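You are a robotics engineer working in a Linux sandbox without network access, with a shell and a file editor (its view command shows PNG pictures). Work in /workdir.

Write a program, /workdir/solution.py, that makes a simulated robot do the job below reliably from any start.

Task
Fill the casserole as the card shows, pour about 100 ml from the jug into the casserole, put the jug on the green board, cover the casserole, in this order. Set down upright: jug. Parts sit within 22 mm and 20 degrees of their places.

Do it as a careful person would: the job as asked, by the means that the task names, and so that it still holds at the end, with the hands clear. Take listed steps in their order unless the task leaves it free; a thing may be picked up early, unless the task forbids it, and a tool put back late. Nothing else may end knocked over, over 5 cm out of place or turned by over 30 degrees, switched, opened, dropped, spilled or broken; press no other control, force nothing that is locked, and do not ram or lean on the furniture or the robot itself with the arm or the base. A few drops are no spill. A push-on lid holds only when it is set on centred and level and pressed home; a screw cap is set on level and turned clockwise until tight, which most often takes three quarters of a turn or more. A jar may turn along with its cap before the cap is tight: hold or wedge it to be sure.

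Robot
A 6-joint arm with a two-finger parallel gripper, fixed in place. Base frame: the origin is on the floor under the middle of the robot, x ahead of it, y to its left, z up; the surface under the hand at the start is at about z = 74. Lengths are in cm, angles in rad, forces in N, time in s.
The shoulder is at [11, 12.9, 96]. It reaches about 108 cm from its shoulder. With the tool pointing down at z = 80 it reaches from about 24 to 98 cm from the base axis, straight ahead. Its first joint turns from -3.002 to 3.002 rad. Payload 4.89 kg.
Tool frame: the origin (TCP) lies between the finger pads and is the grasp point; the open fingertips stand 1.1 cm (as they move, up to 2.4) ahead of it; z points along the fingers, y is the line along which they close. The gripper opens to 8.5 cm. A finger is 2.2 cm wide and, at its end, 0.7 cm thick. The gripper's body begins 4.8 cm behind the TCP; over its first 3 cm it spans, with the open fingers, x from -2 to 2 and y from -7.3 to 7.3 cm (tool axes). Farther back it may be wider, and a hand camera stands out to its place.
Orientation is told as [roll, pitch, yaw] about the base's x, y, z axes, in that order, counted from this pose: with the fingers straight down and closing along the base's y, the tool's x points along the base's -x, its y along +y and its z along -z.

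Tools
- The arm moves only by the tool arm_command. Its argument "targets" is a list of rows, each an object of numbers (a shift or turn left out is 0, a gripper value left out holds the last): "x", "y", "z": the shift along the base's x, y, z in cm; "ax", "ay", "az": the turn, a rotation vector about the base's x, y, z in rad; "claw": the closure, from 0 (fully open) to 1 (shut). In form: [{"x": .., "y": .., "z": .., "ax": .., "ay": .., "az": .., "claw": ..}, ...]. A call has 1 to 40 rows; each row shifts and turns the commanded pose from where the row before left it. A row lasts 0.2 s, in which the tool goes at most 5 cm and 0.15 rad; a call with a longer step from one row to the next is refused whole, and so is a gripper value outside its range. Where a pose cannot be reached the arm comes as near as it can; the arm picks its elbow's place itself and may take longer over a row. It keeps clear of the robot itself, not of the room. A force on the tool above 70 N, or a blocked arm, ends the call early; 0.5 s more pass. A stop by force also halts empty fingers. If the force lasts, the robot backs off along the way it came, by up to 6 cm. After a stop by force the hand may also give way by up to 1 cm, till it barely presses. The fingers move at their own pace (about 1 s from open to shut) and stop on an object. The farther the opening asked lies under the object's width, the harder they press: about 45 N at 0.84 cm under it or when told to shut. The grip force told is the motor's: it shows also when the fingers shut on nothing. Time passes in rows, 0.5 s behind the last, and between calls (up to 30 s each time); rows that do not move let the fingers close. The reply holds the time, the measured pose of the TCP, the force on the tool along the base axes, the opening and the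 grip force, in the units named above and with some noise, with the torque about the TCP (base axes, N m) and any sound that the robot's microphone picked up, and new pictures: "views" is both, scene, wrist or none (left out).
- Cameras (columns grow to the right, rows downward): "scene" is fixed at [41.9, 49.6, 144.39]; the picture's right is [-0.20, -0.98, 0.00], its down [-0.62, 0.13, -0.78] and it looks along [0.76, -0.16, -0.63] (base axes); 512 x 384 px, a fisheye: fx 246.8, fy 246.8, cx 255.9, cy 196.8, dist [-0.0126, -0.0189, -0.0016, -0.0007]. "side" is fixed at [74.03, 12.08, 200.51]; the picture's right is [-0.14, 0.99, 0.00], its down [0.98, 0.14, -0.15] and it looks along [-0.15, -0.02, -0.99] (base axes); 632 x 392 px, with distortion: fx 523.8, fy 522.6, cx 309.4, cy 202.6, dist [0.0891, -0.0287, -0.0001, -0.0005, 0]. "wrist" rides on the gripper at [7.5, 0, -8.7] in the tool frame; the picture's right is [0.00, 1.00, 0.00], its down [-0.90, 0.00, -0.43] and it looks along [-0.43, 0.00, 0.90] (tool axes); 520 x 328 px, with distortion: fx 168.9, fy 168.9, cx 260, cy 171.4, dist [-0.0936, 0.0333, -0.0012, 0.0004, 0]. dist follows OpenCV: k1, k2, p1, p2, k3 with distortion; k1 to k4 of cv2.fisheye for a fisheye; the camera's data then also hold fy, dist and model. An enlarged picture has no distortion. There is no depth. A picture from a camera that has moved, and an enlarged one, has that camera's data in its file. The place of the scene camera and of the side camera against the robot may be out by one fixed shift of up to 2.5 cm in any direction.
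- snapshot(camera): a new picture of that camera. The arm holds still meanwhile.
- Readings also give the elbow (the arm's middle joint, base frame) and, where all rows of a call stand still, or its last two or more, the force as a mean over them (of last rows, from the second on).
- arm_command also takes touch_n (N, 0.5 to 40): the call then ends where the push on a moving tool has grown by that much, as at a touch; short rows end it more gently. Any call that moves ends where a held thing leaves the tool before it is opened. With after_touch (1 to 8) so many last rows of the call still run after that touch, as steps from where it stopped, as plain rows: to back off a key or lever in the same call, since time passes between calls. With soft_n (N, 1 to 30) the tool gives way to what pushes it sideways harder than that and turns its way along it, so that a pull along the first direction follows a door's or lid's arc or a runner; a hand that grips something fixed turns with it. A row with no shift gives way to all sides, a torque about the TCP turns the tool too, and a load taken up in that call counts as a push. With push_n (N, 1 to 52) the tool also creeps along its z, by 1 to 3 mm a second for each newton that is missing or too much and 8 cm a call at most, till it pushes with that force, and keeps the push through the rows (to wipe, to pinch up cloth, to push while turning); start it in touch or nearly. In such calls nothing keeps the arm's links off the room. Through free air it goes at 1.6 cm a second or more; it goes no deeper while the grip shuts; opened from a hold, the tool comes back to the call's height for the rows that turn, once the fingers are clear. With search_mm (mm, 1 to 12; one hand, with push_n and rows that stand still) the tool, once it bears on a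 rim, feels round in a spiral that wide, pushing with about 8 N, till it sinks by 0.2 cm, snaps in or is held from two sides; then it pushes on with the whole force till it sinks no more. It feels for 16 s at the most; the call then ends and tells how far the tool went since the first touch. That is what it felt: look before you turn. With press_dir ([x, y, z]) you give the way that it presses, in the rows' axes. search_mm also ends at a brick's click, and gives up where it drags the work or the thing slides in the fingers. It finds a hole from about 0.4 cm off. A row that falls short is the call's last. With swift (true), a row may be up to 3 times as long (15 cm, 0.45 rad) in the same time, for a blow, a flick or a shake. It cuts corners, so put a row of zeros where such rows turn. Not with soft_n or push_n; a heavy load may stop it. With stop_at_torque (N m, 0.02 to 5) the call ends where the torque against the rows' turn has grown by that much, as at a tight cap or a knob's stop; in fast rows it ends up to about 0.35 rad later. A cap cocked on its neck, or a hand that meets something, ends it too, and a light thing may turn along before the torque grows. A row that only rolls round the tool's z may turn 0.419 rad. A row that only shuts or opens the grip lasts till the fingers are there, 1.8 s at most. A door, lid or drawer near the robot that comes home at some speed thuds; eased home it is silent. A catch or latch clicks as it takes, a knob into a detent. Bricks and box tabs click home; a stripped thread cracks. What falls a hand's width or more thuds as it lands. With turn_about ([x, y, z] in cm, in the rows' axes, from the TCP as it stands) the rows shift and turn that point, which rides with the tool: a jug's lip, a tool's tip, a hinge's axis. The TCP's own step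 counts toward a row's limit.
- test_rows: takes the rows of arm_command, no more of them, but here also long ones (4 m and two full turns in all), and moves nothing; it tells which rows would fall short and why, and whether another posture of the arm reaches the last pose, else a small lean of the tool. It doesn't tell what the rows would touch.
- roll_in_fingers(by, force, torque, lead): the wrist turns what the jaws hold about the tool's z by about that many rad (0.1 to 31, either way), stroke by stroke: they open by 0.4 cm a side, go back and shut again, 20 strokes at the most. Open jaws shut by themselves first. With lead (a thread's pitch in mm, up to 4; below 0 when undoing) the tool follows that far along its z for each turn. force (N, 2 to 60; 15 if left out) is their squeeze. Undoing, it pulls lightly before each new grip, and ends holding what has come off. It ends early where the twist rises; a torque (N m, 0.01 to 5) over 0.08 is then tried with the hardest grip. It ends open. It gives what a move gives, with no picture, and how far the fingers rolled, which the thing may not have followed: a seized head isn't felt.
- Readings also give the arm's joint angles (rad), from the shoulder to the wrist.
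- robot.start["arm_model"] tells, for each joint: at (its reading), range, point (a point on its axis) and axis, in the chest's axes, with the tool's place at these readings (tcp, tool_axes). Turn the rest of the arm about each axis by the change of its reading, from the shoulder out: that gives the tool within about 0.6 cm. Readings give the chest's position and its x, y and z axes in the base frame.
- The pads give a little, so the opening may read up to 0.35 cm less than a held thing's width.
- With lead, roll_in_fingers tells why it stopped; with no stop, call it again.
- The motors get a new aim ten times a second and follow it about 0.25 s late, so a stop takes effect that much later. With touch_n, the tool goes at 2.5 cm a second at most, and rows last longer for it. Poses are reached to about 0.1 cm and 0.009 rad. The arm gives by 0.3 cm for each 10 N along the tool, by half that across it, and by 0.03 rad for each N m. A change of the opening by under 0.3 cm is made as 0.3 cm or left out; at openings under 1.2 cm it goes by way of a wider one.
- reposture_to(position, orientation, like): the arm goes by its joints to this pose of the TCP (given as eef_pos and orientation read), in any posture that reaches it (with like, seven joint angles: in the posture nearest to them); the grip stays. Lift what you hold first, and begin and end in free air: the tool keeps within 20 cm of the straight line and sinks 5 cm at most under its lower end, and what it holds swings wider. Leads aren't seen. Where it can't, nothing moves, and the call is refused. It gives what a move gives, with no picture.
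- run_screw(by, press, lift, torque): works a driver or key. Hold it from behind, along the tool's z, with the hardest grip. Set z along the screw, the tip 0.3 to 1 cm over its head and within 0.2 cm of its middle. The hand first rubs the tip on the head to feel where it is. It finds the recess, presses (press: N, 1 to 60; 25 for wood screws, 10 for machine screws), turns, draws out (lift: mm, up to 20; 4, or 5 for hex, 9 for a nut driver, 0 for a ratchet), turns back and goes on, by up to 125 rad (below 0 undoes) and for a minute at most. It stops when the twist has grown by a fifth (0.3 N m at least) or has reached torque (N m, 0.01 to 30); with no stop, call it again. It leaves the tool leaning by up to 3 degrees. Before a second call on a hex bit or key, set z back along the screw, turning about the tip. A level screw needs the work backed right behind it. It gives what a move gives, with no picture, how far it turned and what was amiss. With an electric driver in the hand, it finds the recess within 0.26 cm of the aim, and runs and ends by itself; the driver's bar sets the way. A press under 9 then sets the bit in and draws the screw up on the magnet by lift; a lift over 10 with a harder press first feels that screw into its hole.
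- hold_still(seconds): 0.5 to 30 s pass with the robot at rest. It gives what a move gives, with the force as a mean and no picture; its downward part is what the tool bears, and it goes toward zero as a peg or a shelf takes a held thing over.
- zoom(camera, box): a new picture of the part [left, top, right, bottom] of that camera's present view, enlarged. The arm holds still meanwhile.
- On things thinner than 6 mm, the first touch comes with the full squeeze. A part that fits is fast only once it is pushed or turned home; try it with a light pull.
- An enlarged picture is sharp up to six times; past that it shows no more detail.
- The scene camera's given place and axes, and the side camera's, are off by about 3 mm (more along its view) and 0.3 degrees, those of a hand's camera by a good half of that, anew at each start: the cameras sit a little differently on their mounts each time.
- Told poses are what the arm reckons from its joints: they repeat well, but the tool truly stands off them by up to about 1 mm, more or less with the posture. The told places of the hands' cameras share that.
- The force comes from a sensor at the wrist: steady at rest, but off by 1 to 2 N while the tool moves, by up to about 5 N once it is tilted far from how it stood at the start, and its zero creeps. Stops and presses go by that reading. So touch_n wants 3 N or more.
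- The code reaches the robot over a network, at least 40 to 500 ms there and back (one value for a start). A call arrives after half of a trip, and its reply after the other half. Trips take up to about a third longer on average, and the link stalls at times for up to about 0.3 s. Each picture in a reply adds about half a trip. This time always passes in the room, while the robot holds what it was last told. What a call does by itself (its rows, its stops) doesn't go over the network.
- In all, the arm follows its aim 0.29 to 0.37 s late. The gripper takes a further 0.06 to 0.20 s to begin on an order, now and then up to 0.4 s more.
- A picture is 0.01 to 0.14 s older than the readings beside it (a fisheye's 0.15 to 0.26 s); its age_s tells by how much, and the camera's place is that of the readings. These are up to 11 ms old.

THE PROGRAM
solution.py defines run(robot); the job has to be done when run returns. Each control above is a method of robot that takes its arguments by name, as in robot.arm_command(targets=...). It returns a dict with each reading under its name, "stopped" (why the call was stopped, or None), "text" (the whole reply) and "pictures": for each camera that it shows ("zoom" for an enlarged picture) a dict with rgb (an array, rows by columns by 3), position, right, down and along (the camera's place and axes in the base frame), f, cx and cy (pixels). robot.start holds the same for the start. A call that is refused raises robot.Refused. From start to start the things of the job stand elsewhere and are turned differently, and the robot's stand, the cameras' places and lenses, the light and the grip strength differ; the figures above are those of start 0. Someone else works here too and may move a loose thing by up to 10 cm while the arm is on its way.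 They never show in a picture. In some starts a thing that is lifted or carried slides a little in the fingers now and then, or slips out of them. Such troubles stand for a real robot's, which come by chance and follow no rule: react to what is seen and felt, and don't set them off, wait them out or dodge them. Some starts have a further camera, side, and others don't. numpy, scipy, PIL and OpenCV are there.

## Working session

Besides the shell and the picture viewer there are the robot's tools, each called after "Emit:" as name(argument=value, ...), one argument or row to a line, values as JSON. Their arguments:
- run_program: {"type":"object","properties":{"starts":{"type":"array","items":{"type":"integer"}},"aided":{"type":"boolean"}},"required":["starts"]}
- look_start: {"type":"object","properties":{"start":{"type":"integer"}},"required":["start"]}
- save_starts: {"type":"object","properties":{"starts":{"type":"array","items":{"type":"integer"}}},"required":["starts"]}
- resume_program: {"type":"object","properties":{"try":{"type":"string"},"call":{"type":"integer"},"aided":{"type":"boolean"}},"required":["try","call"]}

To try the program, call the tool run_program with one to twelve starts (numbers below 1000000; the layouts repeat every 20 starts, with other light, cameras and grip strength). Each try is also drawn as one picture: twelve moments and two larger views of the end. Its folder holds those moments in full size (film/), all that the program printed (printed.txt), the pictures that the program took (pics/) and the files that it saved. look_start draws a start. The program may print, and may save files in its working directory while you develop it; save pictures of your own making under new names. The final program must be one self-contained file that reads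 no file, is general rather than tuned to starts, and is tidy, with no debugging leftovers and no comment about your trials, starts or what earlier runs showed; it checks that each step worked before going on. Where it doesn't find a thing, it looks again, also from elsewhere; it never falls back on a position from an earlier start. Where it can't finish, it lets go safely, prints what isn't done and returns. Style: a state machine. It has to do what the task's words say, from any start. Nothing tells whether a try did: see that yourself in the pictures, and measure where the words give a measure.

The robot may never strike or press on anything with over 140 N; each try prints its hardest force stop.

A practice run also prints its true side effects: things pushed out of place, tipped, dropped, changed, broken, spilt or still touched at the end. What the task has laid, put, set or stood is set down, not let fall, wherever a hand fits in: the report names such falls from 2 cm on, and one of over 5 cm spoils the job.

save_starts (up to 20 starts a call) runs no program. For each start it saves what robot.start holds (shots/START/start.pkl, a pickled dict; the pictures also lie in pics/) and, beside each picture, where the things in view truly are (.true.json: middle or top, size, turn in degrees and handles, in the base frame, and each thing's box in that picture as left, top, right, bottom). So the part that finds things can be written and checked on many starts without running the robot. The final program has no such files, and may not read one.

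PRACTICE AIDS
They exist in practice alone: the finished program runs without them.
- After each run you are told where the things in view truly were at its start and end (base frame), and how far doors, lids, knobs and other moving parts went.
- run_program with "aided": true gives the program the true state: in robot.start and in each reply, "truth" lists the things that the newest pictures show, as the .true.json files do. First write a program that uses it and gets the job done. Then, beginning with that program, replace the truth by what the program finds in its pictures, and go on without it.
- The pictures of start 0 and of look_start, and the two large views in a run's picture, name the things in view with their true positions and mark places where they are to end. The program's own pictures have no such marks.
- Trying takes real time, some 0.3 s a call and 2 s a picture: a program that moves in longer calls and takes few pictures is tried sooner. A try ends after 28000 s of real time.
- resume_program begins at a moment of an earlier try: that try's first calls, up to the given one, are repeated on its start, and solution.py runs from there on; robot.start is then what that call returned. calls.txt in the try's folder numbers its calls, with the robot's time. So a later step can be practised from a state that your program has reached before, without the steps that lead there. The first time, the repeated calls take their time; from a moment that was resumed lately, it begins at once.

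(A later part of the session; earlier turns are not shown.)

```bash
cd /workdir && ls && wc -l src/*.py && cat mk.sh && cat src/a_head.py
```

```text
__pycache__
dev
mk.sh
mont.py
pics
runs
shots
solution.py
src
src_v1
start0
v
   223 src/a_head.py
   531 src/b_vision.py
   261 src/c_motion.py
   221 src/d_plan.py
   707 src/e_job.py
  1943 total
#!/bin/bash
# mk.sh [final | extra dev file]
cd /workdir
if [ "$1" = final ]; then cat src/*.py > solution.py; else cat src/*.py dev/tail.py $1 > solution.py; fi
python -m py_compile solution.py && wc -l solution.py
"""Fill the casserole as the card shows, pour in 100 ml, put the jug on the board and put the lid on.

A state machine that works from the hand's camera, the wrist force and the grip width.
Lengths are in cm, angles in rad, volumes in ml.
"""
import copy
import itertools
from collections import Counter, namedtuple
from operator import itemgetter

import cv2
import numpy as np
from scipy.ndimage import gaussian_filter1d
from scipy.optimize import least_squares
from scipy.spatial.transform import Rotation

# ---------------------------------------------------------------- the things and the recipe

TABLE_GUESS = 74.0
BOARD_SIZE, BOARD_TOP = (31.5, 25.0), 0.8
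POT_FLOOR, POT_HEIGHT, POT_INNER, POT_OUTER, POT_HANDLE = 0.53, 8.5, 12.45, 13.0, 17.2
CARD_WIDTH, CARD_HEIGHT, CARD_LEAN = 42.0, 29.7, np.radians(30)
WALL_BEHIND_CARD, WORKSPACE, CLUTTER_HEIGHT = 15.5, 72.0, 12.0
LID_OUTER, LID_INNER, LID_RING, LID_SKIRT = 13.1, 12.0, 1.05, 0.6
KNOB_RADIUS, KNOB_UNDER, KNOB_TOP = 2.0, 4.5, 5.7
JUG_OUTER, JUG_BORE, JUG_FLOOR, JUG_HEIGHT, JUG_SPOUT, JUG_HANDLE = 2.75, 2.43, 0.5, 9.0, 3.5, 5.35
POUR_ML, MOST_TILT = 100.0, np.radians(92)
JUG_GRIP = 5.6
RELEASE, IN_PLACE = 0.6, 1.6

# A colour against the table's grey: hue and its spread (degrees), least chroma, range of chroma times brightness.
Colour = namedtuple('Colour', 'hue spread chroma vivid', defaults=((-1, 9),))
GREEN, WARM = Colour(-139, 17, .24), Colour(-58, 40, .13)
ORANGE = Colour(-39, 17, .52, (.22, 9))

# half: half length and width; profile: (height, scale) of its sections; square: their superellipse power;
# tips: the fingertips' height over its foot when it is taken; squeeze: how far under its width the grip is set.
Kind = namedtuple('Kind', 'name half profile square colour tips squeeze oriented')
BEEF = Kind('beef joint', (5.0, 2.5), ((0, .9), (.9, 1), (2.8, 1), (3.8, .86)),
            3.6, Colour(-27, 21, .15, (.02, .4)), 1.2, .6, True)
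CHUNK = Kind('carrot chunk', (1.46, 1.46), ((0, .99), (1.4, 1), (2.65, .94), (2.8, .85)),
             2, ORANGE, .5, .4, False)
POTATO = Kind('potato half', (1.92, 1.62), ((0, .96), (.7, 1), (1.3, .94), (1.85, .78), (2.25, .52), (2.5, .2)),
              2.25, Colour(-79, 9, .42, (.1, 9)), .25, .49, True)
SHALLOT = Kind('shallot', (1.53, 1.53), ((0, .62), (.3, .84), (.8, .98), (1.4, 1), (2, .87), (2.5, .7), (3.2, .2)),
               2, Colour(26, 25, .28, (.02, 9)), .5, .43, False)
ROUND = Kind('carrot round', (1.83, 1.83), ((0, .99), (.6, 1), (1.2, .98)),
             2, ORANGE, .25, .42, False)
HERB = Kind('herb bundle', (3.2, .85), ((0, .9), (.9, 1)),
            3, Colour(-93, 18, .22, (.01, .55)), .25, .35, True)
KINDS = (BEEF, CHUNK, POTATO, SHALLOT, ROUND, HERB)
TUMBLERS = (CHUNK, POTATO, SHALLOT, ROUND)

# A place in the casserole as the card's plan has it: x to the right handle, y towards the card.
Place = namedtuple('Place', 'kind x y rise yaw')


def ring(kind, degrees):
    angle = np.radians(degrees)
    return Place(kind, 8.9 * np.cos(angle), 8.9 * np.sin(angle), 0.0, angle)


RECIPE = ([Place(BEEF, 0.0, y, 0.0, 0.0) for y in (3.3, -3.3)]
          + [ring(CHUNK, degrees) for degrees in (120, 150, 180, 210, 240)]
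          + [ring(POTATO, degrees) for degrees in (60, 30, 0, -30, -60)]
          + [ring(SHALLOT, degrees) for degrees in (90, 270)]
          + [Place(ROUND, 2.2, 3.15, 3.8, 0.0), Place(ROUND, -2.3, -3.15, 3.8, np.radians(40)),
             Place(HERB, 1.9, -3.15, 3.8, np.radians(40))])

# A thing as it was seen: where it stands, the height of its foot, its turn and how well it was seen (0 to 1).
Spot = namedtuple('Spot', 'xy z yaw quality')
# A piece that has tipped over has its top tilted towards its yaw; the tilt is None until it has been examined.
Piece = namedtuple('Piece', 'kind xy z yaw quality tilt', defaults=(0.0,))
# The TCP's place and the hand's heading; with the fingers down, pitch tips them forward and roll to the left.
Pose = namedtuple('Pose', 'xyz yaw pitch roll', defaults=(0.0, 0.0))


class Unfinished(Exception):
    """A step cannot be completed."""


class Disturbed(Exception):
    """A step did not go as planned; the job takes stock and tries again."""


# ---------------------------------------------------------------- geometry

UP = np.array([0.0, 0.0, 1.0])
FINGERS_DOWN = np.diag([-1.0, 1.0, -1.0])


def turn(vector):
    return Rotation.from_rotvec(vector).as_matrix()


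def heading(angle):
    return np.array([np.cos(angle), np.sin(angle), 0.0])


def bearing(vector):
    return float(np.arctan2(vector[1], vector[0]))


def wrap(angle, period=2 * np.pi):
    return (angle + period / 2) % period - period / 2


def at(xy, z):
    return np.array([xy[0], xy[1], z], float)


def distance(a, b):
    return float(np.hypot(a[0] - b[0], a[1] - b[1]))


def tool_axes(pose):
    return Rotation.from_euler('ZXY', [pose.yaw, pose.roll, -pose.pitch]).as_matrix() @ FINGERS_DOWN


def shifted(pose, shift):
    return pose._replace(xyz=pose.xyz + shift)


def backed_off(pose, length):
    return shifted(pose, -length * tool_axes(pose)[:, 2])


def between(first, last, part):
    return Pose(*[a + (b - a) * part for a, b in zip(first, last)])


def similar(first, last):
    return np.linalg.norm(first.xyz - last.xyz) < 4 and np.abs(wrap(np.subtract(first[1:], last[1:]))).max() < 0.25


def circle(xy, z, radius, count=48):
    angle = np.linspace(0, 2 * np.pi, count, endpoint=False)
    return np.c_[xy[0] + radius * np.cos(angle), xy[1] + radius * np.sin(angle), np.full(count, z)]


def name_of(place):
    return f'the {place.kind.name} for place {RECIPE.index(place) + 1}'


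def height(kind):
    return kind.profile[-1][0]


def alike(*kinds):
    """The kinds that have the colour of one of these."""
    return [other for other in KINDS if any(other.colour == kind.colour for kind in kinds)]


def piece_points(kind, xy, z, yaw, size=1.0):
    """Points on the surface of a piece that stands upright."""
    unit = circle((0, 0), 0, 1, 32)[:, :2]
    section = np.sign(unit) * np.abs(unit) ** (2 / kind.square) * kind.half
    points = np.vstack([np.c_[section * scale, np.full(len(section), rise)] for rise, scale in kind.profile])
    return size * points @ turn(yaw * UP).T + at(xy, z)


def block_gap(points, xy, low, high, half, yaw=0.0, corner=None):
    """How far points lie outside an upright block with rounded corners; below zero within it."""
    corner = half[1] if corner is None else corner
    flat = np.abs((points[..., :2] - xy) @ turn(yaw * UP)[:2, :2]) - np.array(half) + corner
    aside = np.linalg.norm(np.maximum(flat, 0), axis=-1) + np.minimum(flat.max(-1), 0) - corner
    return corner_gap(aside, np.maximum(low - points[..., 2], points[..., 2] - high))


def corner_gap(aside, above):
    return np.hypot(np.maximum(aside, 0), np.maximum(above, 0)) + np.minimum(np.maximum(aside, above), 0)


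def piece_gap(piece, points):
    kind = piece.kind
    return block_gap(points, piece.xy, piece.z, piece.z + height(kind), kind.half, piece.yaw, min(kind.half[1], 1.9))


def board_gap(board, points):
    """How far points lie beside the board; below zero over it."""
    return block_gap(points, board.xy, -np.inf, np.inf, np.array(BOARD_SIZE) / 2, board.yaw, 0)


def card_corners(xy, z, yaw):
    """The card's corners, from the middle of its lower edge and the direction in which it is read."""
    across = heading(yaw + np.pi / 2) * CARD_WIDTH / 2
    rise = CARD_HEIGHT * (heading(yaw) * np.sin(CARD_LEAN) + UP * np.cos(CARD_LEAN))
    return at(xy, z) + np.array([across, -across, rise - across, rise + across])


def fingertip(width):
    """How far the fingertips stand ahead of the TCP; they swing forward as they close."""
    return 1.1 + 0.925 * (np.sqrt(5.715 ** 2 - (width / 2 - 0.49) ** 2) - 4.304)


def finger_balls(width):
    """One finger as balls (x, y, z, radius) in the tool frame."""
    half, tip = width / 2, fingertip(width)
    pad = [(x, half + .35, tip - back, .35) for x in (-.75, 0, .75) for back in (.35, 1.2, 2.2, 3.3)]
    links = [(0, half + .7, tip - 1.9, .55), (0, half + .9, tip - 3.4, .7), (0, 4.6 + .15 * width, -8.2, 1.1)]
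    for x in (-.7, .7):
        links += [(x, half + .9, tip - 4.6, .8), (x, half + 2.3, tip - 5.2, .8), (x, half + 2.5, tip - 7, .8)]
    return np.array(pad + links)


def hand_balls(width):
    """The whole hand with its camera and the wrist as balls in the tool frame."""
    finger = finger_balls(width)
    body = [(0, 0, -9.8, 3.8), (0, 0, -13, 4), (0, 0, -18, 4.6), (0, 0, -24, 5.5), (7.8, 0, -9.6, 2.5)]
    return np.vstack([finger, finger * [1, -1, 1, 1], body])


def jug_holds(tilt):
    """How much stays in the jug at a tilt."""
    across = np.linspace(-1, 1, 201)
    depths = np.maximum(JUG_HEIGHT - JUG_FLOOR - (across + 1) * JUG_BORE * np.tan(min(tilt, 1.57)), 0)
    return np.pi * JUG_BORE ** 2 * np.average(depths, weights=np.sqrt(1 - across ** 2))


def tilt_for(ml):
    """The tilt at which so much stays in the jug."""
    tilts = np.linspace(np.pi / 2, 0, 181)
    return MOST_TILT if ml < 1 else float(np.interp(ml, [jug_holds(tilt) for tilt in tilts], tilts))
```

```bash
cd /workdir && cat src/d_plan.py
```

```text
# ---------------------------------------------------------------- planning grasps

LEANS = (0, 0.08, 0.14, 0.2, -0.1, 0.28, -0.2, 0.36, -0.3, 0.45, 0.55, 0.65)
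LOWEST_PITCH, HIGHEST_PITCH, TOPPLE = np.radians([-60, 45, 46])
HEMMED_IN = 5.0

# How a piece is taken (the last part of the way, slant, goes along the fingers) and, unless it goes to its place in the
# casserole, where it is put and how far it is rolled there.
Move = namedtuple('Move', 'cost piece take gape slant put drag', defaults=(None, 0.0))


def cheapest(options):
    return min(filter(None, options), key=itemgetter(0), default=None)


def pinch(piece, yaw, pitch, roll):
    """The pose with the pads round a piece and the fingertips just over its foot."""
    axes, half = tool_axes(Pose(UP, yaw, pitch, roll)), piece.kind.half[1]
    tip = fingertip(2 * half)
    lowest = min((axes @ [x, y, tip])[2] for x in (-1.1, 1.1) for y in (-half - 0.5, half + 0.5))
    tips = piece.kind.tips if abs(pitch) < 0.5 else min(piece.kind.tips, 0.25)
    return Pose(at(piece.xy - axes[:2, 2] * (tip - 0.8), piece.z + tips - lowest), yaw, pitch, roll)


def girth(piece, yaw):
    """How wide a piece is at most between fingers with a heading."""
    lengthwise = piece.tilt and piece.kind in TUMBLERS or abs(wrap(yaw - piece.yaw, np.pi)) > 0.5
    return 2 * piece.kind.half[0 if lengthwise else 1]


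def hand_yaws(arm, xy, first, count):
    outward = arm.azimuth(xy)
    return outward + wrap(first + 2 * np.pi * np.arange(count) / count - outward)


def crowding(arm, room, pose, width, without=None, slant=0):
    """A cost for coming down on a pose with little room; infinite if it is out of reach or a large thing is in the way."""
    entry = backed_off(pose, slant)
    if not arm.reaches(pose, shifted(entry, 11 * UP)):
        return np.inf
    way = [backed_off(pose, back) for back in range(0, slant, 3)] + [shifted(entry, rise * UP) for rise in (0, 2, 5)]
    balls = np.vstack([arm.balls(each, width) for each in way])
    gap, least = room.gap(balls, without), -0.1 if room.in_pot(pose.xyz) else 0.25
    if gap < least and room.gap(balls, without, pieces=False) < least:
        return np.inf
    return 4 * max(0.4 - gap, 0) + 0.3 * max(1 - gap, 0)


def plan_take(arm, room, piece, pose, failed, slant=0):
    """Taking a piece in a pose, with the fingers wide or narrow; None if out of reach. failed lists (xy, yaw) tried."""
    tried = sum(distance(xy, piece.xy) < 1.5 and abs(wrap(pose.yaw - yaw, np.pi)) < 0.4 for xy, yaw in failed)
    awkward = 0.15 * abs(pose.yaw - arm.azimuth(piece.xy)) + 3 * abs(pose.roll) + 2 * tried
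    gapes = [(girth(piece, pose.yaw) + play, cost) for play, cost in ((1.8, 0), (0.9, 0.2))]
    move = cheapest(Move(awkward + cost + crowding(arm, room, pose, gape, piece, slant), piece, pose, gape, slant)
                    for gape, cost in gapes)
    return move if move.cost < np.inf else None


def plain_takes(arm, room, piece, failed, crosswise=False):
    """The ways to take a piece with the hand as upright as the reach allows, cheapest first."""
    outward, moves = arm.azimuth(piece.xy), []
    if piece.kind.oriented or piece.tilt:
        yaws = hand_yaws(arm, piece.xy, piece.yaw, 4 if crosswise and piece.kind in (POTATO, CHUNK) else 2)
    else:
        yaws = hand_yaws(arm, piece.xy, outward, 12)
    for yaw in yaws:
        poses = (pinch(piece, yaw, lean * np.cos(outward - yaw), lean * np.sin(outward - yaw)) for lean in LEANS)
        reached = itertools.islice(filter(None, (plan_take(arm, room, piece, pose, failed) for pose in poses)), 3)
        moves.append(cheapest(move._replace(cost=move.cost + 2 * abs(move.take.pitch)) for move in reached))
    return sorted(filter(None, moves), key=itemgetter(0))


def stray_takes(arm, room, piece, failed):
    """The ways to take a piece out of the casserole, with the hand leaning away from the wall, cheapest first."""
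    radial, moves = bearing(piece.xy - room.pot.xy), []
    for yaw, lean in itertools.product(hand_yaws(arm, piece.xy, radial, 12), (0, 0.15, 0.3)):
        pitch, roll = lean * np.cos(radial - yaw), lean * np.sin(radial - yaw)
        pose = shifted(pinch(piece, yaw, pitch, roll), -2 * pitch * heading(yaw))
        moves.append(plan_take(arm, room, piece, pose, failed))
    return sorted(filter(None, moves), key=itemgetter(0))


def slanted_takes(arm, room, piece, failed):
    """The ways to reach in from the side for a piece at the casserole's foot or under its handle, cheapest first."""
    inward, moves = bearing(room.pot.xy - piece.xy), []
    for yaw, lean in itertools.product(hand_yaws(arm, piece.xy, inward, 12), (0.3, 0.55, 0.75, 0.95)):
        if abs(np.cos(inward - yaw)) > 0.3:
            pitch = min(lean * np.sign(np.cos(inward - yaw)), HIGHEST_PITCH)
            moves.append(plan_take(arm, room, piece, pinch(piece, yaw, pitch, 0.0), failed, slant=9))
    moves = [move._replace(cost=move.cost + 1 + abs(move.take.pitch)) for move in moves if move]
    return sorted(moves, key=itemgetter(0))


def swing_takes(arm, room, piece, failed):
    """The ways to take a tipped piece so that pitching the hand sets it upright or nearly so, as (move, swing)."""
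    tilts, options = [piece.tilt], []
    if piece.kind.colour is ORANGE:
        tilts.append(piece.tilt - np.pi)
    elif piece.tilt == np.pi:
        tilts.append(-np.pi)
    for tilt, (yaw, sense) in itertools.product(tilts, zip(hand_yaws(arm, piece.xy, piece.yaw, 2), (1, -1))):
        size, way = min(abs(tilt), HIGHEST_PITCH - LOWEST_PITCH), sense * np.sign(tilt)
        for low in {LOWEST_PITCH, HIGHEST_PITCH - size, np.clip(-0.6 * size, LOWEST_PITCH, HIGHEST_PITCH - size)}:
            move = plan_take(arm, room, piece, pinch(piece, yaw, low + size * (way < 0), 0.0), failed)
            if move and (abs(tilt) - size < 0.35 or piece.kind.colour is not ORANGE):
                drag = -3.5 * way * (abs(tilt) - size > 0.6)
                options.append((move._replace(cost=move.cost + 0.3 * abs(low + 0.55 * size), drag=drag), way * size))
    return sorted(options, key=lambda option: option[0].cost)


def plan_place(arm, room, goal, take):
    """The cheapest pose for setting what was taken in a pose on its place in the casserole, as (cost, pose), or None."""
    first, count = (goal.yaw, 2) if goal.kind.oriented else (bearing(goal.xy - room.pot.xy), 12)
    options = []
    for yaw in hand_yaws(arm, goal.xy, first, count):
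        put = pinch(goal, yaw, take.pitch, 0.0 if goal.kind is BEEF else take.roll)
        twist = abs(yaw - take.yaw) + abs(yaw - arm.azimuth(goal.xy))
        options.append((crowding(arm, room, put, 2 * goal.kind.half[1] + RELEASE) + 0.03 * twist, put))
    return cheapest(option for option in options if option[0] < np.inf)


def plan_direct(arm, room, piece, goal, failed):
    """The best way to take an upright piece straight to its place, or None."""
    plans = [(move, plan_place(arm, room, goal, move.take)) for move in plain_takes(arm, room, piece, failed)[:3]]
    best = cheapest((move.cost + put[0], move) for move, put in plans if put)


def plan_aside(arm, room, move, swing=0.0):
    """A move completed by the best free place on the board, where a piece still tipped can be set upright; or None."""
    piece, take, options = move.piece, move.take, []
    for space, xy in room.free_spots(piece):
        for yaw in hand_yaws(arm, xy, take.yaw, 12):
            goal = piece._replace(xy=xy, z=room.board.z, yaw=piece.yaw + yaw - take.yaw)
            put = pinch(goal, yaw, take.pitch + swing, take.roll)
            end = shifted(put, move.drag * heading(yaw))
            cost = max(crowding(arm, room, pose, move.gape, piece) for pose in [put] + [end] * bool(move.drag))
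            cost += 0.5 * max(2 - space, 0) + 0.05 * abs(yaw - take.yaw) + 9 * (not room.on_board(end.xyz[:2]))
            options.append((cost + 2 * (not swing and distance(xy, piece.xy) < 3), put, goal))
    options = sorted((option for option in options if option[0] < np.inf), key=itemgetter(0))
    if piece.tilt and not swing:
        rest = room.without(piece)
        options = [(cost + min([after.cost for after, _ in swing_takes(arm, rest, goal, ())], default=9), put)
                   for cost, put, goal in options[:120:2]]
    best = cheapest(options)
    return best and move._replace(cost=move.cost + best[0], put=best[1])


def plan_topple(arm, room, move):
    """A move that sets a joint, which was taken on its side, down so aslant that it falls flat; or None."""
    return cheapest(plan_aside(arm, room, move._replace(take=move.take._replace(pitch=0.0, roll=roll)))
                    for roll in (TOPPLE, -TOPPLE))


def plan_rescue(arm, room, piece, failed):
    """The best move that brings a piece back to the board in whatever way it lies, or None."""
    if room.in_pot(piece.xy):
        moves = stray_takes(arm, room, piece, failed)
    else:
        moves = plain_takes(arm, room, piece, failed) + slanted_takes(arm, room, piece, failed)
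    return cheapest(plan_aside(arm, room, move) for move in sorted(moves, key=itemgetter(0))[:2])


def plan_detour(arm, room, piece, failed):
    """The best move that prepares a piece: setting it upright, or setting it or its nearest neighbour aside; or None."""
    if room.astray(piece):
        return plan_rescue(arm, room, piece, failed)
    swings = swing_takes(arm, room, piece, failed) if piece.tilt else []
    best = cheapest(plan_aside(arm, room, move, swing) for move, swing in swings[:3])
    neighbours = [other for other in room.loose if other is not piece and piece_gap(other, at(piece.xy, other.z)) < 5.5]
    neighbours.sort(key=lambda other: piece_gap(other, at(piece.xy, other.z)))
    for extra, other in zip((1.0, 1.5, 1.7), [piece] + neighbours):
        for move in plain_takes(arm, room, other, failed, crosswise=True)[:1]:
            if not best or move.cost + extra < best.cost:
                best = cheapest([best, plan_aside(arm, room, move._replace(cost=move.cost + extra))])
    if not best or distance(piece.xy, room.pot.xy) < POT_HANDLE + 3:
        best = cheapest([best, plan_rescue(arm, room, piece, failed)])
    return best


def plan_jug_grasp(arm, room, xy, z, yaws, pitches):
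    """A slanted pose with the TCP on the jug's axis that can be entered along the fingers, or None."""
    options, outward = [], arm.azimuth(xy)
    for yaw, pitch in itertools.product(outward + wrap(np.array(yaws) - outward), pitches):
        pose = Pose(at(xy, z + JUG_GRIP), yaw, pitch)
        way = [pose, backed_off(pose, 4), backed_off(pose, 9), shifted(pose, 11 * UP)]
        if arm.reaches(*way):
            gap = min(room.gap(arm.balls(each, arm.opening), room.jug) for each in way)
            options.append((3 * max(2 - gap, 0) - pitch + 0.2 * abs(yaw - arm.pose.yaw), gap, pose))
    _, gap, pose = min(options, key=itemgetter(0), default=(0, 0, None))
    return pose if gap > 0.3 else None


def pouring(room, upright, sag, tilt):
    """The pose with the jug tilted forward, its lip just over a free part of the casserole's floor.

    upright is the hand's pose with the jug upright, and sag how far the jug has slid down in the fingers.
    """
    lip = tool_axes(upright).T @ (JUG_OUTER * heading(upright.yaw) + (JUG_HEIGHT - JUG_GRIP - sag) * UP)
    pose = Pose(at(room.pot.xy, room.table + max(7.2 + JUG_HEIGHT * np.cos(tilt), POT_HEIGHT + 1)), upright.yaw,
                upright.pitch - tilt)
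    return shifted(pose, 4.5 * heading(upright.yaw) - tool_axes(pose) @ lip)


def plan_pour(arm, room, upright, sag):
    """The hand's upright pose from which to pour, best along the gap between the joints; None if there is none."""
    options, outward = [], arm.azimuth(room.pot.xy)
    for off in np.radians(np.arange(0, 360, 10)):
        pose = upright._replace(yaw=outward + wrap(room.pot.yaw + off - outward))
        way = [pouring(room, pose, sag, tilt) for tilt in np.linspace(0, MOST_TILT, 7)]
        if arm.reaches(*way):
            gap = min(room.gap(arm.balls(each, arm.width), room.jug) for each in way)
            options.append((3 * max(1.5 - gap, 0) + abs(wrap(off, np.pi)) + 0.15 * abs(pose.yaw - upright.yaw), way[0]))
    return min(options, key=itemgetter(0), default=(0, None))[1]


def knob_pose(lid, yaw, pitch):
    pose = Pose(at(lid.xy, lid.z + KNOB_UNDER + 0.6), yaw, pitch)
    return backed_off(pose, fingertip(2 * KNOB_RADIUS) - 1.1)
```

```bash
cd /workdir && sed -n 1,400p src/e_job.py
```

```text
# ---------------------------------------------------------------- the job

class Job:
    """The state machine: each state does one step, checks it and returns the next state."""

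    def __init__(self, robot):
        self.arm, self.room = Arm(robot), Room()
        self.tries, self.failed = Counter(), []
        self.held = self.taken = self.move = None
        self.first_ml, self.levels = None, []
        self.sag = self.tilt = 0.0
        self.surveyed = self.counted = self.inspected = self.poured = self.jug_put = self.covered = False

    def attempt(self, what, most):
        self.tries[what] += 1
        if self.tries[what] > most:
            raise Unfinished(f'could not {what}')
        return self.tries[what]

    def missing(self):
        return [place for place in RECIPE if place not in self.room.filled]

    def decide(self):
        if self.held == 'jug':
            return self.put_jug if self.poured else self.gauge_wine
        if self.held == 'lid':
            return self.cover
        if self.held:
            return self.set_aside if self.move.put else self.place_piece
        if not self.surveyed:
            return self.find_casserole
        if any(self.room.uncharted(piece.xy) for piece in self.room.loose):
            return self.survey_beyond
        if any(piece.tilt is None for piece in self.room.loose):
            return self.examine_piece
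        if self.missing():
            return self.choose_piece if self.counted else self.count_pieces
        if not self.inspected:
            return self.inspect_filling
        if not self.jug_put:
            return self.take_jug
        if not self.covered:
            return self.take_lid
        return self.finish

    # ------------------------------------------------------------ moving about

    def aloft(self, pose):
        """A pose raised so that the hand and what it holds clear everything but the card."""
        hang = {'jug': JUG_GRIP + self.sag + 2.2, 'lid': KNOB_TOP + 3.5}.get(self.held, 5.5)
        return pose._replace(xyz=at(pose.xyz, max(pose.xyz[2], self.room.table + POT_HEIGHT + hang)))

    def load(self):
        """What is held, as balls in the tool frame."""
        if not self.held:
            return ()
        axes = tool_axes(self.taken)
        if self.held == 'jug':
            return [np.r_[(2.8 - JUG_GRIP - self.sag) * UP @ axes, 3.0]]
        if self.held == 'lid':
            return [np.r_[point @ axes, 1.5] for point in circle((0, 0), -KNOB_UNDER, LID_OUTER - 1.3, 24)]
        length, radius = self.held.half
        return [[side * (length - radius), 0, 3.3 - radius, radius] for side in (1, -1)]

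    def clear(self, pose):
        """Whether the hand can stand in a pose with room to spare."""
        arm = self.arm
        return arm.reaches(pose) and self.room.gap(arm.balls(pose, arm.opening, self.load())) > 1.5

    def travel(self, goal, width=None):
        """Rise if need be, go across by a way that clears the things, and come down on a pose."""
        arm, room = self.arm, self.room
        first, last = self.aloft(arm.pose), self.aloft(goal)
        middle = between(first, last, 0.5)
        inward = 0.3 * UP - heading(arm.azimuth(middle.xyz))
        ways = [[first, last]] + [[first, shifted(middle, pull * inward), last] for pull in (6, 12, 20)]
        ways += [[first, shifted(middle, 8 * UP)._replace(pitch=middle.pitch if self.held in ('jug', 'lid') else 0.0), last]]

        def flaws(way):
            poses = [first] + path(way, 4.5)
            gaps = [room.gap(arm.balls(pose, max(arm.width, width or 0), self.load())) for pose in poses]
            return max(min(1.2, gaps[0], gaps[-1]) - 0.1 - min(gaps), 0), not arm.reaches(*poses[1:-1])

        way = ways[0] if not any(flaws(ways[0])) else min(ways, key=flaws)
        way = [pose for pose, before in zip(way, [arm.pose] + way) if np.linalg.norm(pose.xyz - before.xyz) > 0.2]
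        careful = self.held in ('jug', 'lid')
        arm.move(*way, goal, step=3.5 if careful else 4.5, width=width, gently=careful)

    def look_from(self, xy, rise, back, pitch=0.0, yaw=None):
        """Bring the camera over a place, or as near as there is room, the fingers wide open if they are empty."""
        arm, room = self.arm, self.room
        poses = [arm.overhead(xy, room.table + rise, back + more, pitch, yaw) for more in (0, 4, 8, 12, 16)]
        self.travel(next(filter(self.clear, poses), poses[0]), None if self.held else arm.opening)

    def lookouts(self, *shifts):
        """Views of the table from high over the casserole, shifted to its right and towards the card."""
        for right, ahead in shifts:
            self.look_from(self.room.from_pot(right, ahead), 50, 8)
            yield self.arm.overview()

    def keep_hold(self):
        if not self.arm.holds():
            raise Disturbed('what was held has left the fingers')

    # ------------------------------------------------------------ finding the way about

    def find_casserole(self):
        arm, room = self.arm, self.room
        self.attempt('find the casserole', 6)
        here = Pose(at(arm.pose.xyz, max(arm.pose.xyz[2], room.table + 34)), arm.pose.yaw)
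        poses = [here] + [here._replace(yaw=arm.azimuth(here.xyz) + side, pitch=0.3) for side in (0.9, 0, -0.9)]
        poses += [Pose(at(arm.base + 52 * heading(yaw), room.table + 44), yaw, 0.2) for yaw in (-0.3, -0.9, 0.2)]
        for pose in filter(self.clear, poses):
            self.travel(pose)
            for xy in spot_pot(arm.overview(), room.table):
                pot = fit_pot(arm.look(circle(xy, room.table + 6, 20)), xy, room.table, 2.5, 1.0)
                if pot.quality > 0.7 and self.measure_casserole(pot.xy):
                    return self.decide if self.surveyed else self.find_card
        return self.find_casserole

    def measure_casserole(self, xy):
        """Take the casserole's place and turn from above. Tells whether it was there."""
        arm, room = self.arm, self.room
        for aside in (0, 0.6):
            self.look_from(xy, 40, 8, yaw=arm.azimuth(xy) + aside)
            view = arm.look(circle(xy, room.table + 4, 24))
            pot = fit_pot(view, xy, room.table, 2.5, 0.0 if self.surveyed else 2.0)
            if pot.quality > 0.7 and pot.yaw is not None:
                right = (room.card.yaw if room.card else arm.azimuth(pot.xy)) - np.pi / 2
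                room.pot = pot._replace(yaw=right + wrap(pot.yaw - right, np.pi))
                arm.grey = table_grey(view, pot, arm.grey)
                return True
        return False

    def find_card(self):
        room = self.room
        for back, aside in ((10, 0), (16, 0.3), (6, -0.3)):
            self.look_from(room.pot.xy, 40, back, 0.3, room.pot.yaw + np.pi / 2 + aside)
            card = find_card(self.arm.overview(), room.pot)
            if card and card.quality > 0.6:
                room.card = card
                return self.feel_floor
        return self.find_casserole

    def feel_floor(self):
        """Take the table's height from a touch on the floor of the empty casserole."""
        arm, room = self.arm, self.room
        expected = Pose(at(room.pot.xy, room.pot.z + POT_FLOOR + fingertip(2.0)), arm.pose.yaw)
        self.travel(self.aloft(expected), 2.0)
        if not self.casserole_in_place():
            return self.find_casserole
        arm.move(shifted(expected, 2.0 * UP), step=3.5)
        touched = arm.feel(shifted(expected, -2 * UP))
        table = arm.pose.xyz[2] - fingertip(arm.width) - POT_FLOOR
        if not touched or abs(table - room.pot.z) > 1.8:
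            raise Disturbed('the floor of the casserole is not where it was seen')
        room.table, room.pot = table, room.pot._replace(z=table)
        return self.calibrate

    def calibrate(self):
        """Take the camera's offset on its mount from two views of the rim, with the hand turned either way."""
        arm, room = self.arm, self.room
        rows, seen = [], []
        for aside in (-1.5, 1.5):
            self.look_from(room.pot.xy, 32, 0, yaw=arm.azimuth(room.pot.xy) + aside)
            pot = fit_pot(arm.look(circle(room.pot.xy, room.table + POT_HEIGHT, 16)), room.pot.xy, room.table, 1.2, 1.0)
            if pot.quality < 0.7:
                return self.find_casserole
            rows.append(np.c_[np.eye(3)[:, :2], arm.axes])
            seen.append(at(pot.xy, pot.z - room.table))
        solved = np.linalg.lstsq(np.vstack(rows), np.concatenate(seen), rcond=None)[0]
        arm.trim -= np.clip(solved[2:], -0.6, 0.6)
        room.pot, self.surveyed = room.pot._replace(xy=solved[:2]), True
        return self.decide

    def casserole_in_place(self):
        pot = track_pot(self.arm.overview(), self.room.pot)
        return bool(pot) and distance(pot.xy, self.room.pot.xy) < 1.0

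    def survey_board(self):
        """Take the board's place from above. Gives the view."""
        arm, room = self.arm, self.room
        searched = (find_board(view, room.table) for view in self.lookouts((0, 0), (25, -8), (45, -15), (-20, -10)))
        for board in itertools.chain([room.board], searched):
            for back in (10, 4):
                if board:
                    self.look_from(board.xy, 42, back, -0.05)
                    view = arm.look(circle(board.xy, room.table + 2, 25))
                    board = find_board(view, room.table)
                if board and board.quality > 0.8:
                    room.board = board
                    return view
        raise Unfinished('could not find the board')

    def survey_beyond(self):
        """Find out what stands beyond the workspace, before the hand goes there for a piece."""
        room = self.room
        room.clutter = find_clutter(next(self.lookouts((WORKSPACE + 5, 8))), room.pot, room.board)
        return self.decide

    # ------------------------------------------------------------ keeping track of the pieces

    def note_pieces(self, view, xy, half, kinds=KINDS, most=None):
        """Renew the list of loose pieces for a round part of the room; those that are new there may have tipped over."""
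        room, inside = self.room, self.room.in_pot(xy)
        goals = [room.goal(place) for place in room.filled]
        known = [piece for piece in room.loose
                 if distance(piece.xy, xy) < half and room.in_pot(piece.xy) == inside and piece.kind in kinds]
        seen = [piece for piece in find_pieces(view, xy, half, room.ground, kinds)
                if room.in_pot(piece.xy) == inside and not room.on_card(piece.xy)
                and all(distance(piece.xy, goal.xy) > 2 for goal in goals if goal.kind in alike(piece.kind))]
        room.loose = [piece for piece in room.loose if not any(piece is old for old in known)]
        for piece in seen[:most]:
            old = next((old for old in known if old.kind in alike(piece.kind) and distance(old.xy, piece.xy) < 0.7), None)
            if self.move and piece.kind in TUMBLERS and not inside:
                piece = old or piece._replace(tilt=None)
            room.loose.append(piece)

    def lacking(self):
        """The kinds of which fewer are known to lie about than are still needed."""
        spare = Counter(piece.kind.colour for piece in self.room.loose)
        spare.subtract(place.kind.colour for place in self.missing())
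        return [kind for kind in KINDS if spare[kind.colour] < 0]

    def count_pieces(self):
        """Look for the pieces on the board and, if some are lacking, round where the hand was and in the casserole."""
        arm, room = self.arm, self.room
        last = arm.pose.xyz[:2]
        self.note_pieces(self.survey_board(), room.board.xy, 26)
        if self.move and self.lacking() and not room.in_pot(last):
            self.look_from(last, 42, 6, -0.05)
            self.note_pieces(arm.look(circle(last, room.table + 2, 24)), last, 22, self.lacking())
        if self.move and (self.lacking() or self.tries[f'place {name_of(self.missing()[0])}']):
            self.look_into_casserole()
        self.counted = True
        return self.decide

    def search_piece(self):
        """Look for the next piece again, each time from somewhere else, and farther afield."""
        arm, room, place = self.arm, self.room, self.missing()[0]
        again, step = divmod(self.attempt(f'find {name_of(place)}', 14) - 1, 7)
        kinds = alike(place.kind)
        if step == 0:
            self.look_from(room.board.xy, 32, 6, -0.05, arm.azimuth(room.board.xy) + (0.7 if again else -0.7))
            self.note_pieces(arm.look(circle(room.board.xy, room.table + 2, 24)), room.board.xy, 26, kinds)
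            doubted = [kind for kind in kinds if kind is not place.kind]
            room.loose = [piece._replace(tilt=None) if piece.kind in doubted else piece for piece in room.loose]
        elif step == 1:
            self.look_into_casserole()
        elif step == 2:
            foot = room.from_pot(POT_HANDLE, 0)
            self.look_from(room.from_pot(32, 0), 24, 8 * again)
            self.note_pieces(arm.look(circle(foot, room.table + 2, 14)), foot, 13, kinds)
        else:
            view = next(self.lookouts([(22, -18), (62, -10), (0, -25), (-22, -10)][step - 3]))
            self.note_pieces(view, view.eye[:2] + 8 * heading(arm.pose.yaw)[:2], 30, kinds, most=3)
        return self.decide

    def examine_piece(self):
        """Find out from three sides how a piece lies that may have tipped over."""
        arm, room = self.arm, self.room
        self.attempt('tell how the pieces lie', 60)
        piece = next(piece for piece in room.loose if piece.tilt is None)
        yaw, views = arm.azimuth(piece.xy), []
        for sides in ([1.2, 0.8, 0.3], [], [-1.2, -0.8, -0.3]):
            places = [piece.xy - 20 * heading(yaw + side)[:2] for side in sides]
            places += [piece.xy - back * heading(yaw)[:2] for back in (0, 6, 12, 18)]
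            poses = [arm.overhead(xy, room.table + 24, yaw=yaw) for xy in places]
            self.travel(next(filter(self.clear, poses), poses[-1]), arm.opening)
            views.append(arm.look(circle(piece.xy, piece.z + 1.4, 4.5)))
        room.loose = [other for other in room.without(piece).loose if distance(other.xy, piece.xy) > 1.5]
        seen = fit_tumbled(views, piece)
        if not seen:
            sightings = (find_pieces(views[k], piece.xy, 1.5, room.ground, alike(piece.kind)) for k in (1, 0, 2))
            seen = next((found[0]._replace(quality=0.0) for found in sightings if found), None)
        if seen and all(distance(seen.xy, other.xy) > 1.5 for other in room.loose if other.tilt is not None):
            room.loose.append(seen)
        return self.decide

    def in_place(self, view, place):
        goal = self.room.goal(place)
        seen = find_pieces(view, goal.xy, 3, lambda kind, xy: goal.z, alike(place.kind))
        return any(distance(piece.xy, goal.xy) < IN_PLACE and not piece.tilt for piece in seen)

    def look_into_casserole(self):
        """Strike off the places that are not filled as they should be, and note the pieces that lie astray."""
        arm, room = self.arm, self.room
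        topped = any(place.rise for place in room.filled)
        doubted = [place for place in room.filled if place.kind is not BEEF or not topped]
        for back, aside in ((6, 0.7), (6, -0.7), (1, 0)):
            self.look_from(room.pot.xy, 31, back, -0.15, arm.azimuth(room.pot.xy) + aside)
            view = arm.look(circle(room.pot.xy, room.table + 6, 15))
            pot = track_pot(view, room.pot)
            if not pot or distance(pot.xy, room.pot.xy) > 1.0:
                self.measure_casserole((pot or room.pot).xy)
                raise Disturbed('the casserole has moved')
            doubted = [place for place in doubted if not self.in_place(view, place)]
            if not doubted and not self.lacking():
                return
        room.filled = [place for place in room.filled if place not in doubted]
        room.loose = [piece for piece in room.loose if not room.in_pot(piece.xy)]
        self.note_pieces(view, room.pot.xy, POT_INNER, self.lacking())

    # ------------------------------------------------------------ filling

    def choose_piece(self):
        """Pick the next move: a stray in the casserole first, else the farthest piece that suits the next place."""
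        arm, room, place = self.arm, self.room, self.missing()[0]
        wanted = ([piece for piece in room.loose if room.in_pot(piece.xy)]
                  or [piece for piece in room.loose if piece.kind is place.kind]
                  or [piece for piece in room.loose if piece.kind in alike(place.kind) and room.astray(piece)])
        moves = [plan_direct(arm, room, piece, room.goal(place), self.failed)
                 for piece in wanted if piece.kind is place.kind and not piece.tilt and not room.astray(piece)]
        moves = [move for move in moves if move]
        easy = [move for move in moves if move.cost < 1.3 + 2 * abs(move.take.pitch) + 3 * abs(move.take.roll)]
        best = cheapest((move.cost - 0.05 * distance(move.piece.xy, arm.base) - 2 * move.piece.quality, move)
                        for move in easy)
        move = best[1] if best else cheapest(moves + [plan_detour(arm, room, piece, self.failed) for piece in wanted])
        if not move:
            room.loose = [piece for piece in room.loose if not any(piece is other for other in wanted)]
            return self.search_piece
        if room.astray(move.piece) and move.cost > HEMMED_IN and room.vacate_near(move.piece.xy):
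            return self.choose_piece
        self.move = move
        return self.take_piece

    def sight_piece(self, piece):
        """The piece of that colour which is seen nearest to where a piece was, or None."""
        view = self.arm.look(circle(piece.xy, piece.z + 1, piece.kind.half[0] + 5))
        seen = find_pieces(view, piece.xy, 3, lambda kind, xy: piece.z, alike(piece.kind))
        return min(seen, key=lambda other: distance(other.xy, piece.xy), default=None)

    def take_piece(self):
        arm, room, place, move = self.arm, self.room, self.missing()[0], self.move
        self.attempt(f'take {name_of(place)}', 14)
        self.tries[f'find {name_of(place)}'] = 0
        piece, kind = move.piece, move.piece.kind
        self.travel(self.aloft(backed_off(move.take, move.slant)), move.gape)
        room.loose = room.without(piece).loose
        if not (piece.tilt or room.astray(piece) or move.slant):
            seen = self.sight_piece(piece)
            if not seen or distance(seen.xy, piece.xy) > 1.2:
                raise Disturbed(f'the {kind.name} is no longer where it was')
            if seen.tilt:
                room.loose.append(seen)
                return self.decide
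            piece = piece._replace(xy=seen.xy, yaw=seen.yaw)
            if move.put:
                move = move._replace(take=shifted(move.take, at(piece.xy - move.piece.xy, 0)))
            else:
                move = plan_direct(arm, room, piece, room.goal(place), self.failed) or move
        self.move, self.taken = move._replace(piece=piece), move.take
        self.failed.append((piece.xy, move.take.yaw))
        entry = backed_off(move.take, move.slant)
        self.travel(entry if move.slant else self.aloft(entry), move.gape)
        if arm.feel(move.take, step=0.5, force=4) and arm.pose.xyz[2] > move.take.xyz[2] + 0.9:
            raise Disturbed(f'the fingers met something over the {kind.name}')
        if kind not in TUMBLERS:
            seen = self.sight_piece(piece)
            if seen and distance(seen.xy, piece.xy) > 1.2:
                raise Disturbed(f'the {kind.name} has shifted between the fingers')
        arm.grip(girth(piece, move.take.yaw) - kind.squeeze)
        while arm.squeeze < 5 and arm.asked > kind.half[1]:
            arm.grip(arm.asked - 0.32)
        if not arm.holds():
            raise Disturbed(f'the fingers closed on no {kind.name}')
        self.held = kind
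        self.failed.pop()
        if kind is BEEF and arm.width < height(BEEF) + 0.4:
            self.move = plan_topple(arm, room, self.move) or self.move
        overhang = room.overhang(piece)
        way_out = shifted(arm.pose, overhang + UP) if overhang.any() else backed_off(arm.pose, move.slant)
        arm.move(way_out, self.aloft(way_out), step=3)
        self.keep_hold()
        return self.decide

    def lower_piece(self, put):
        """Lower what is held until it touches down. Tells how much too high that was."""
        arm = self.arm
        arm.feel(shifted(put, 2.0 * UP), step=0.5, force=4)
        for _ in range(2):
            arm.feel(shifted(put, -1.0 * UP), step=0.28)
            self.keep_hold()
            if arm.pose.xyz[2] < put.xyz[2] + 0.5:
                break
        return arm.pose.xyz[2] - put.xyz[2]

    def release_piece(self):
        arm = self.arm
        arm.grip(max(arm.width + 0.7, 2 * self.held.half[1] + RELEASE))
        self.held = None
        way_out = backed_off(arm.pose, 4) if abs(arm.pose.roll) > TOPPLE - 0.05 else arm.pose
        arm.move(way_out, self.aloft(way_out), step=3.5)

    def place_piece(self):
        arm, room, place = self.arm, self.room, self.missing()[0]
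        self.attempt(f'place {name_of(place)}', 10)
        plan = plan_place(arm, room, room.goal(place), self.taken)
```

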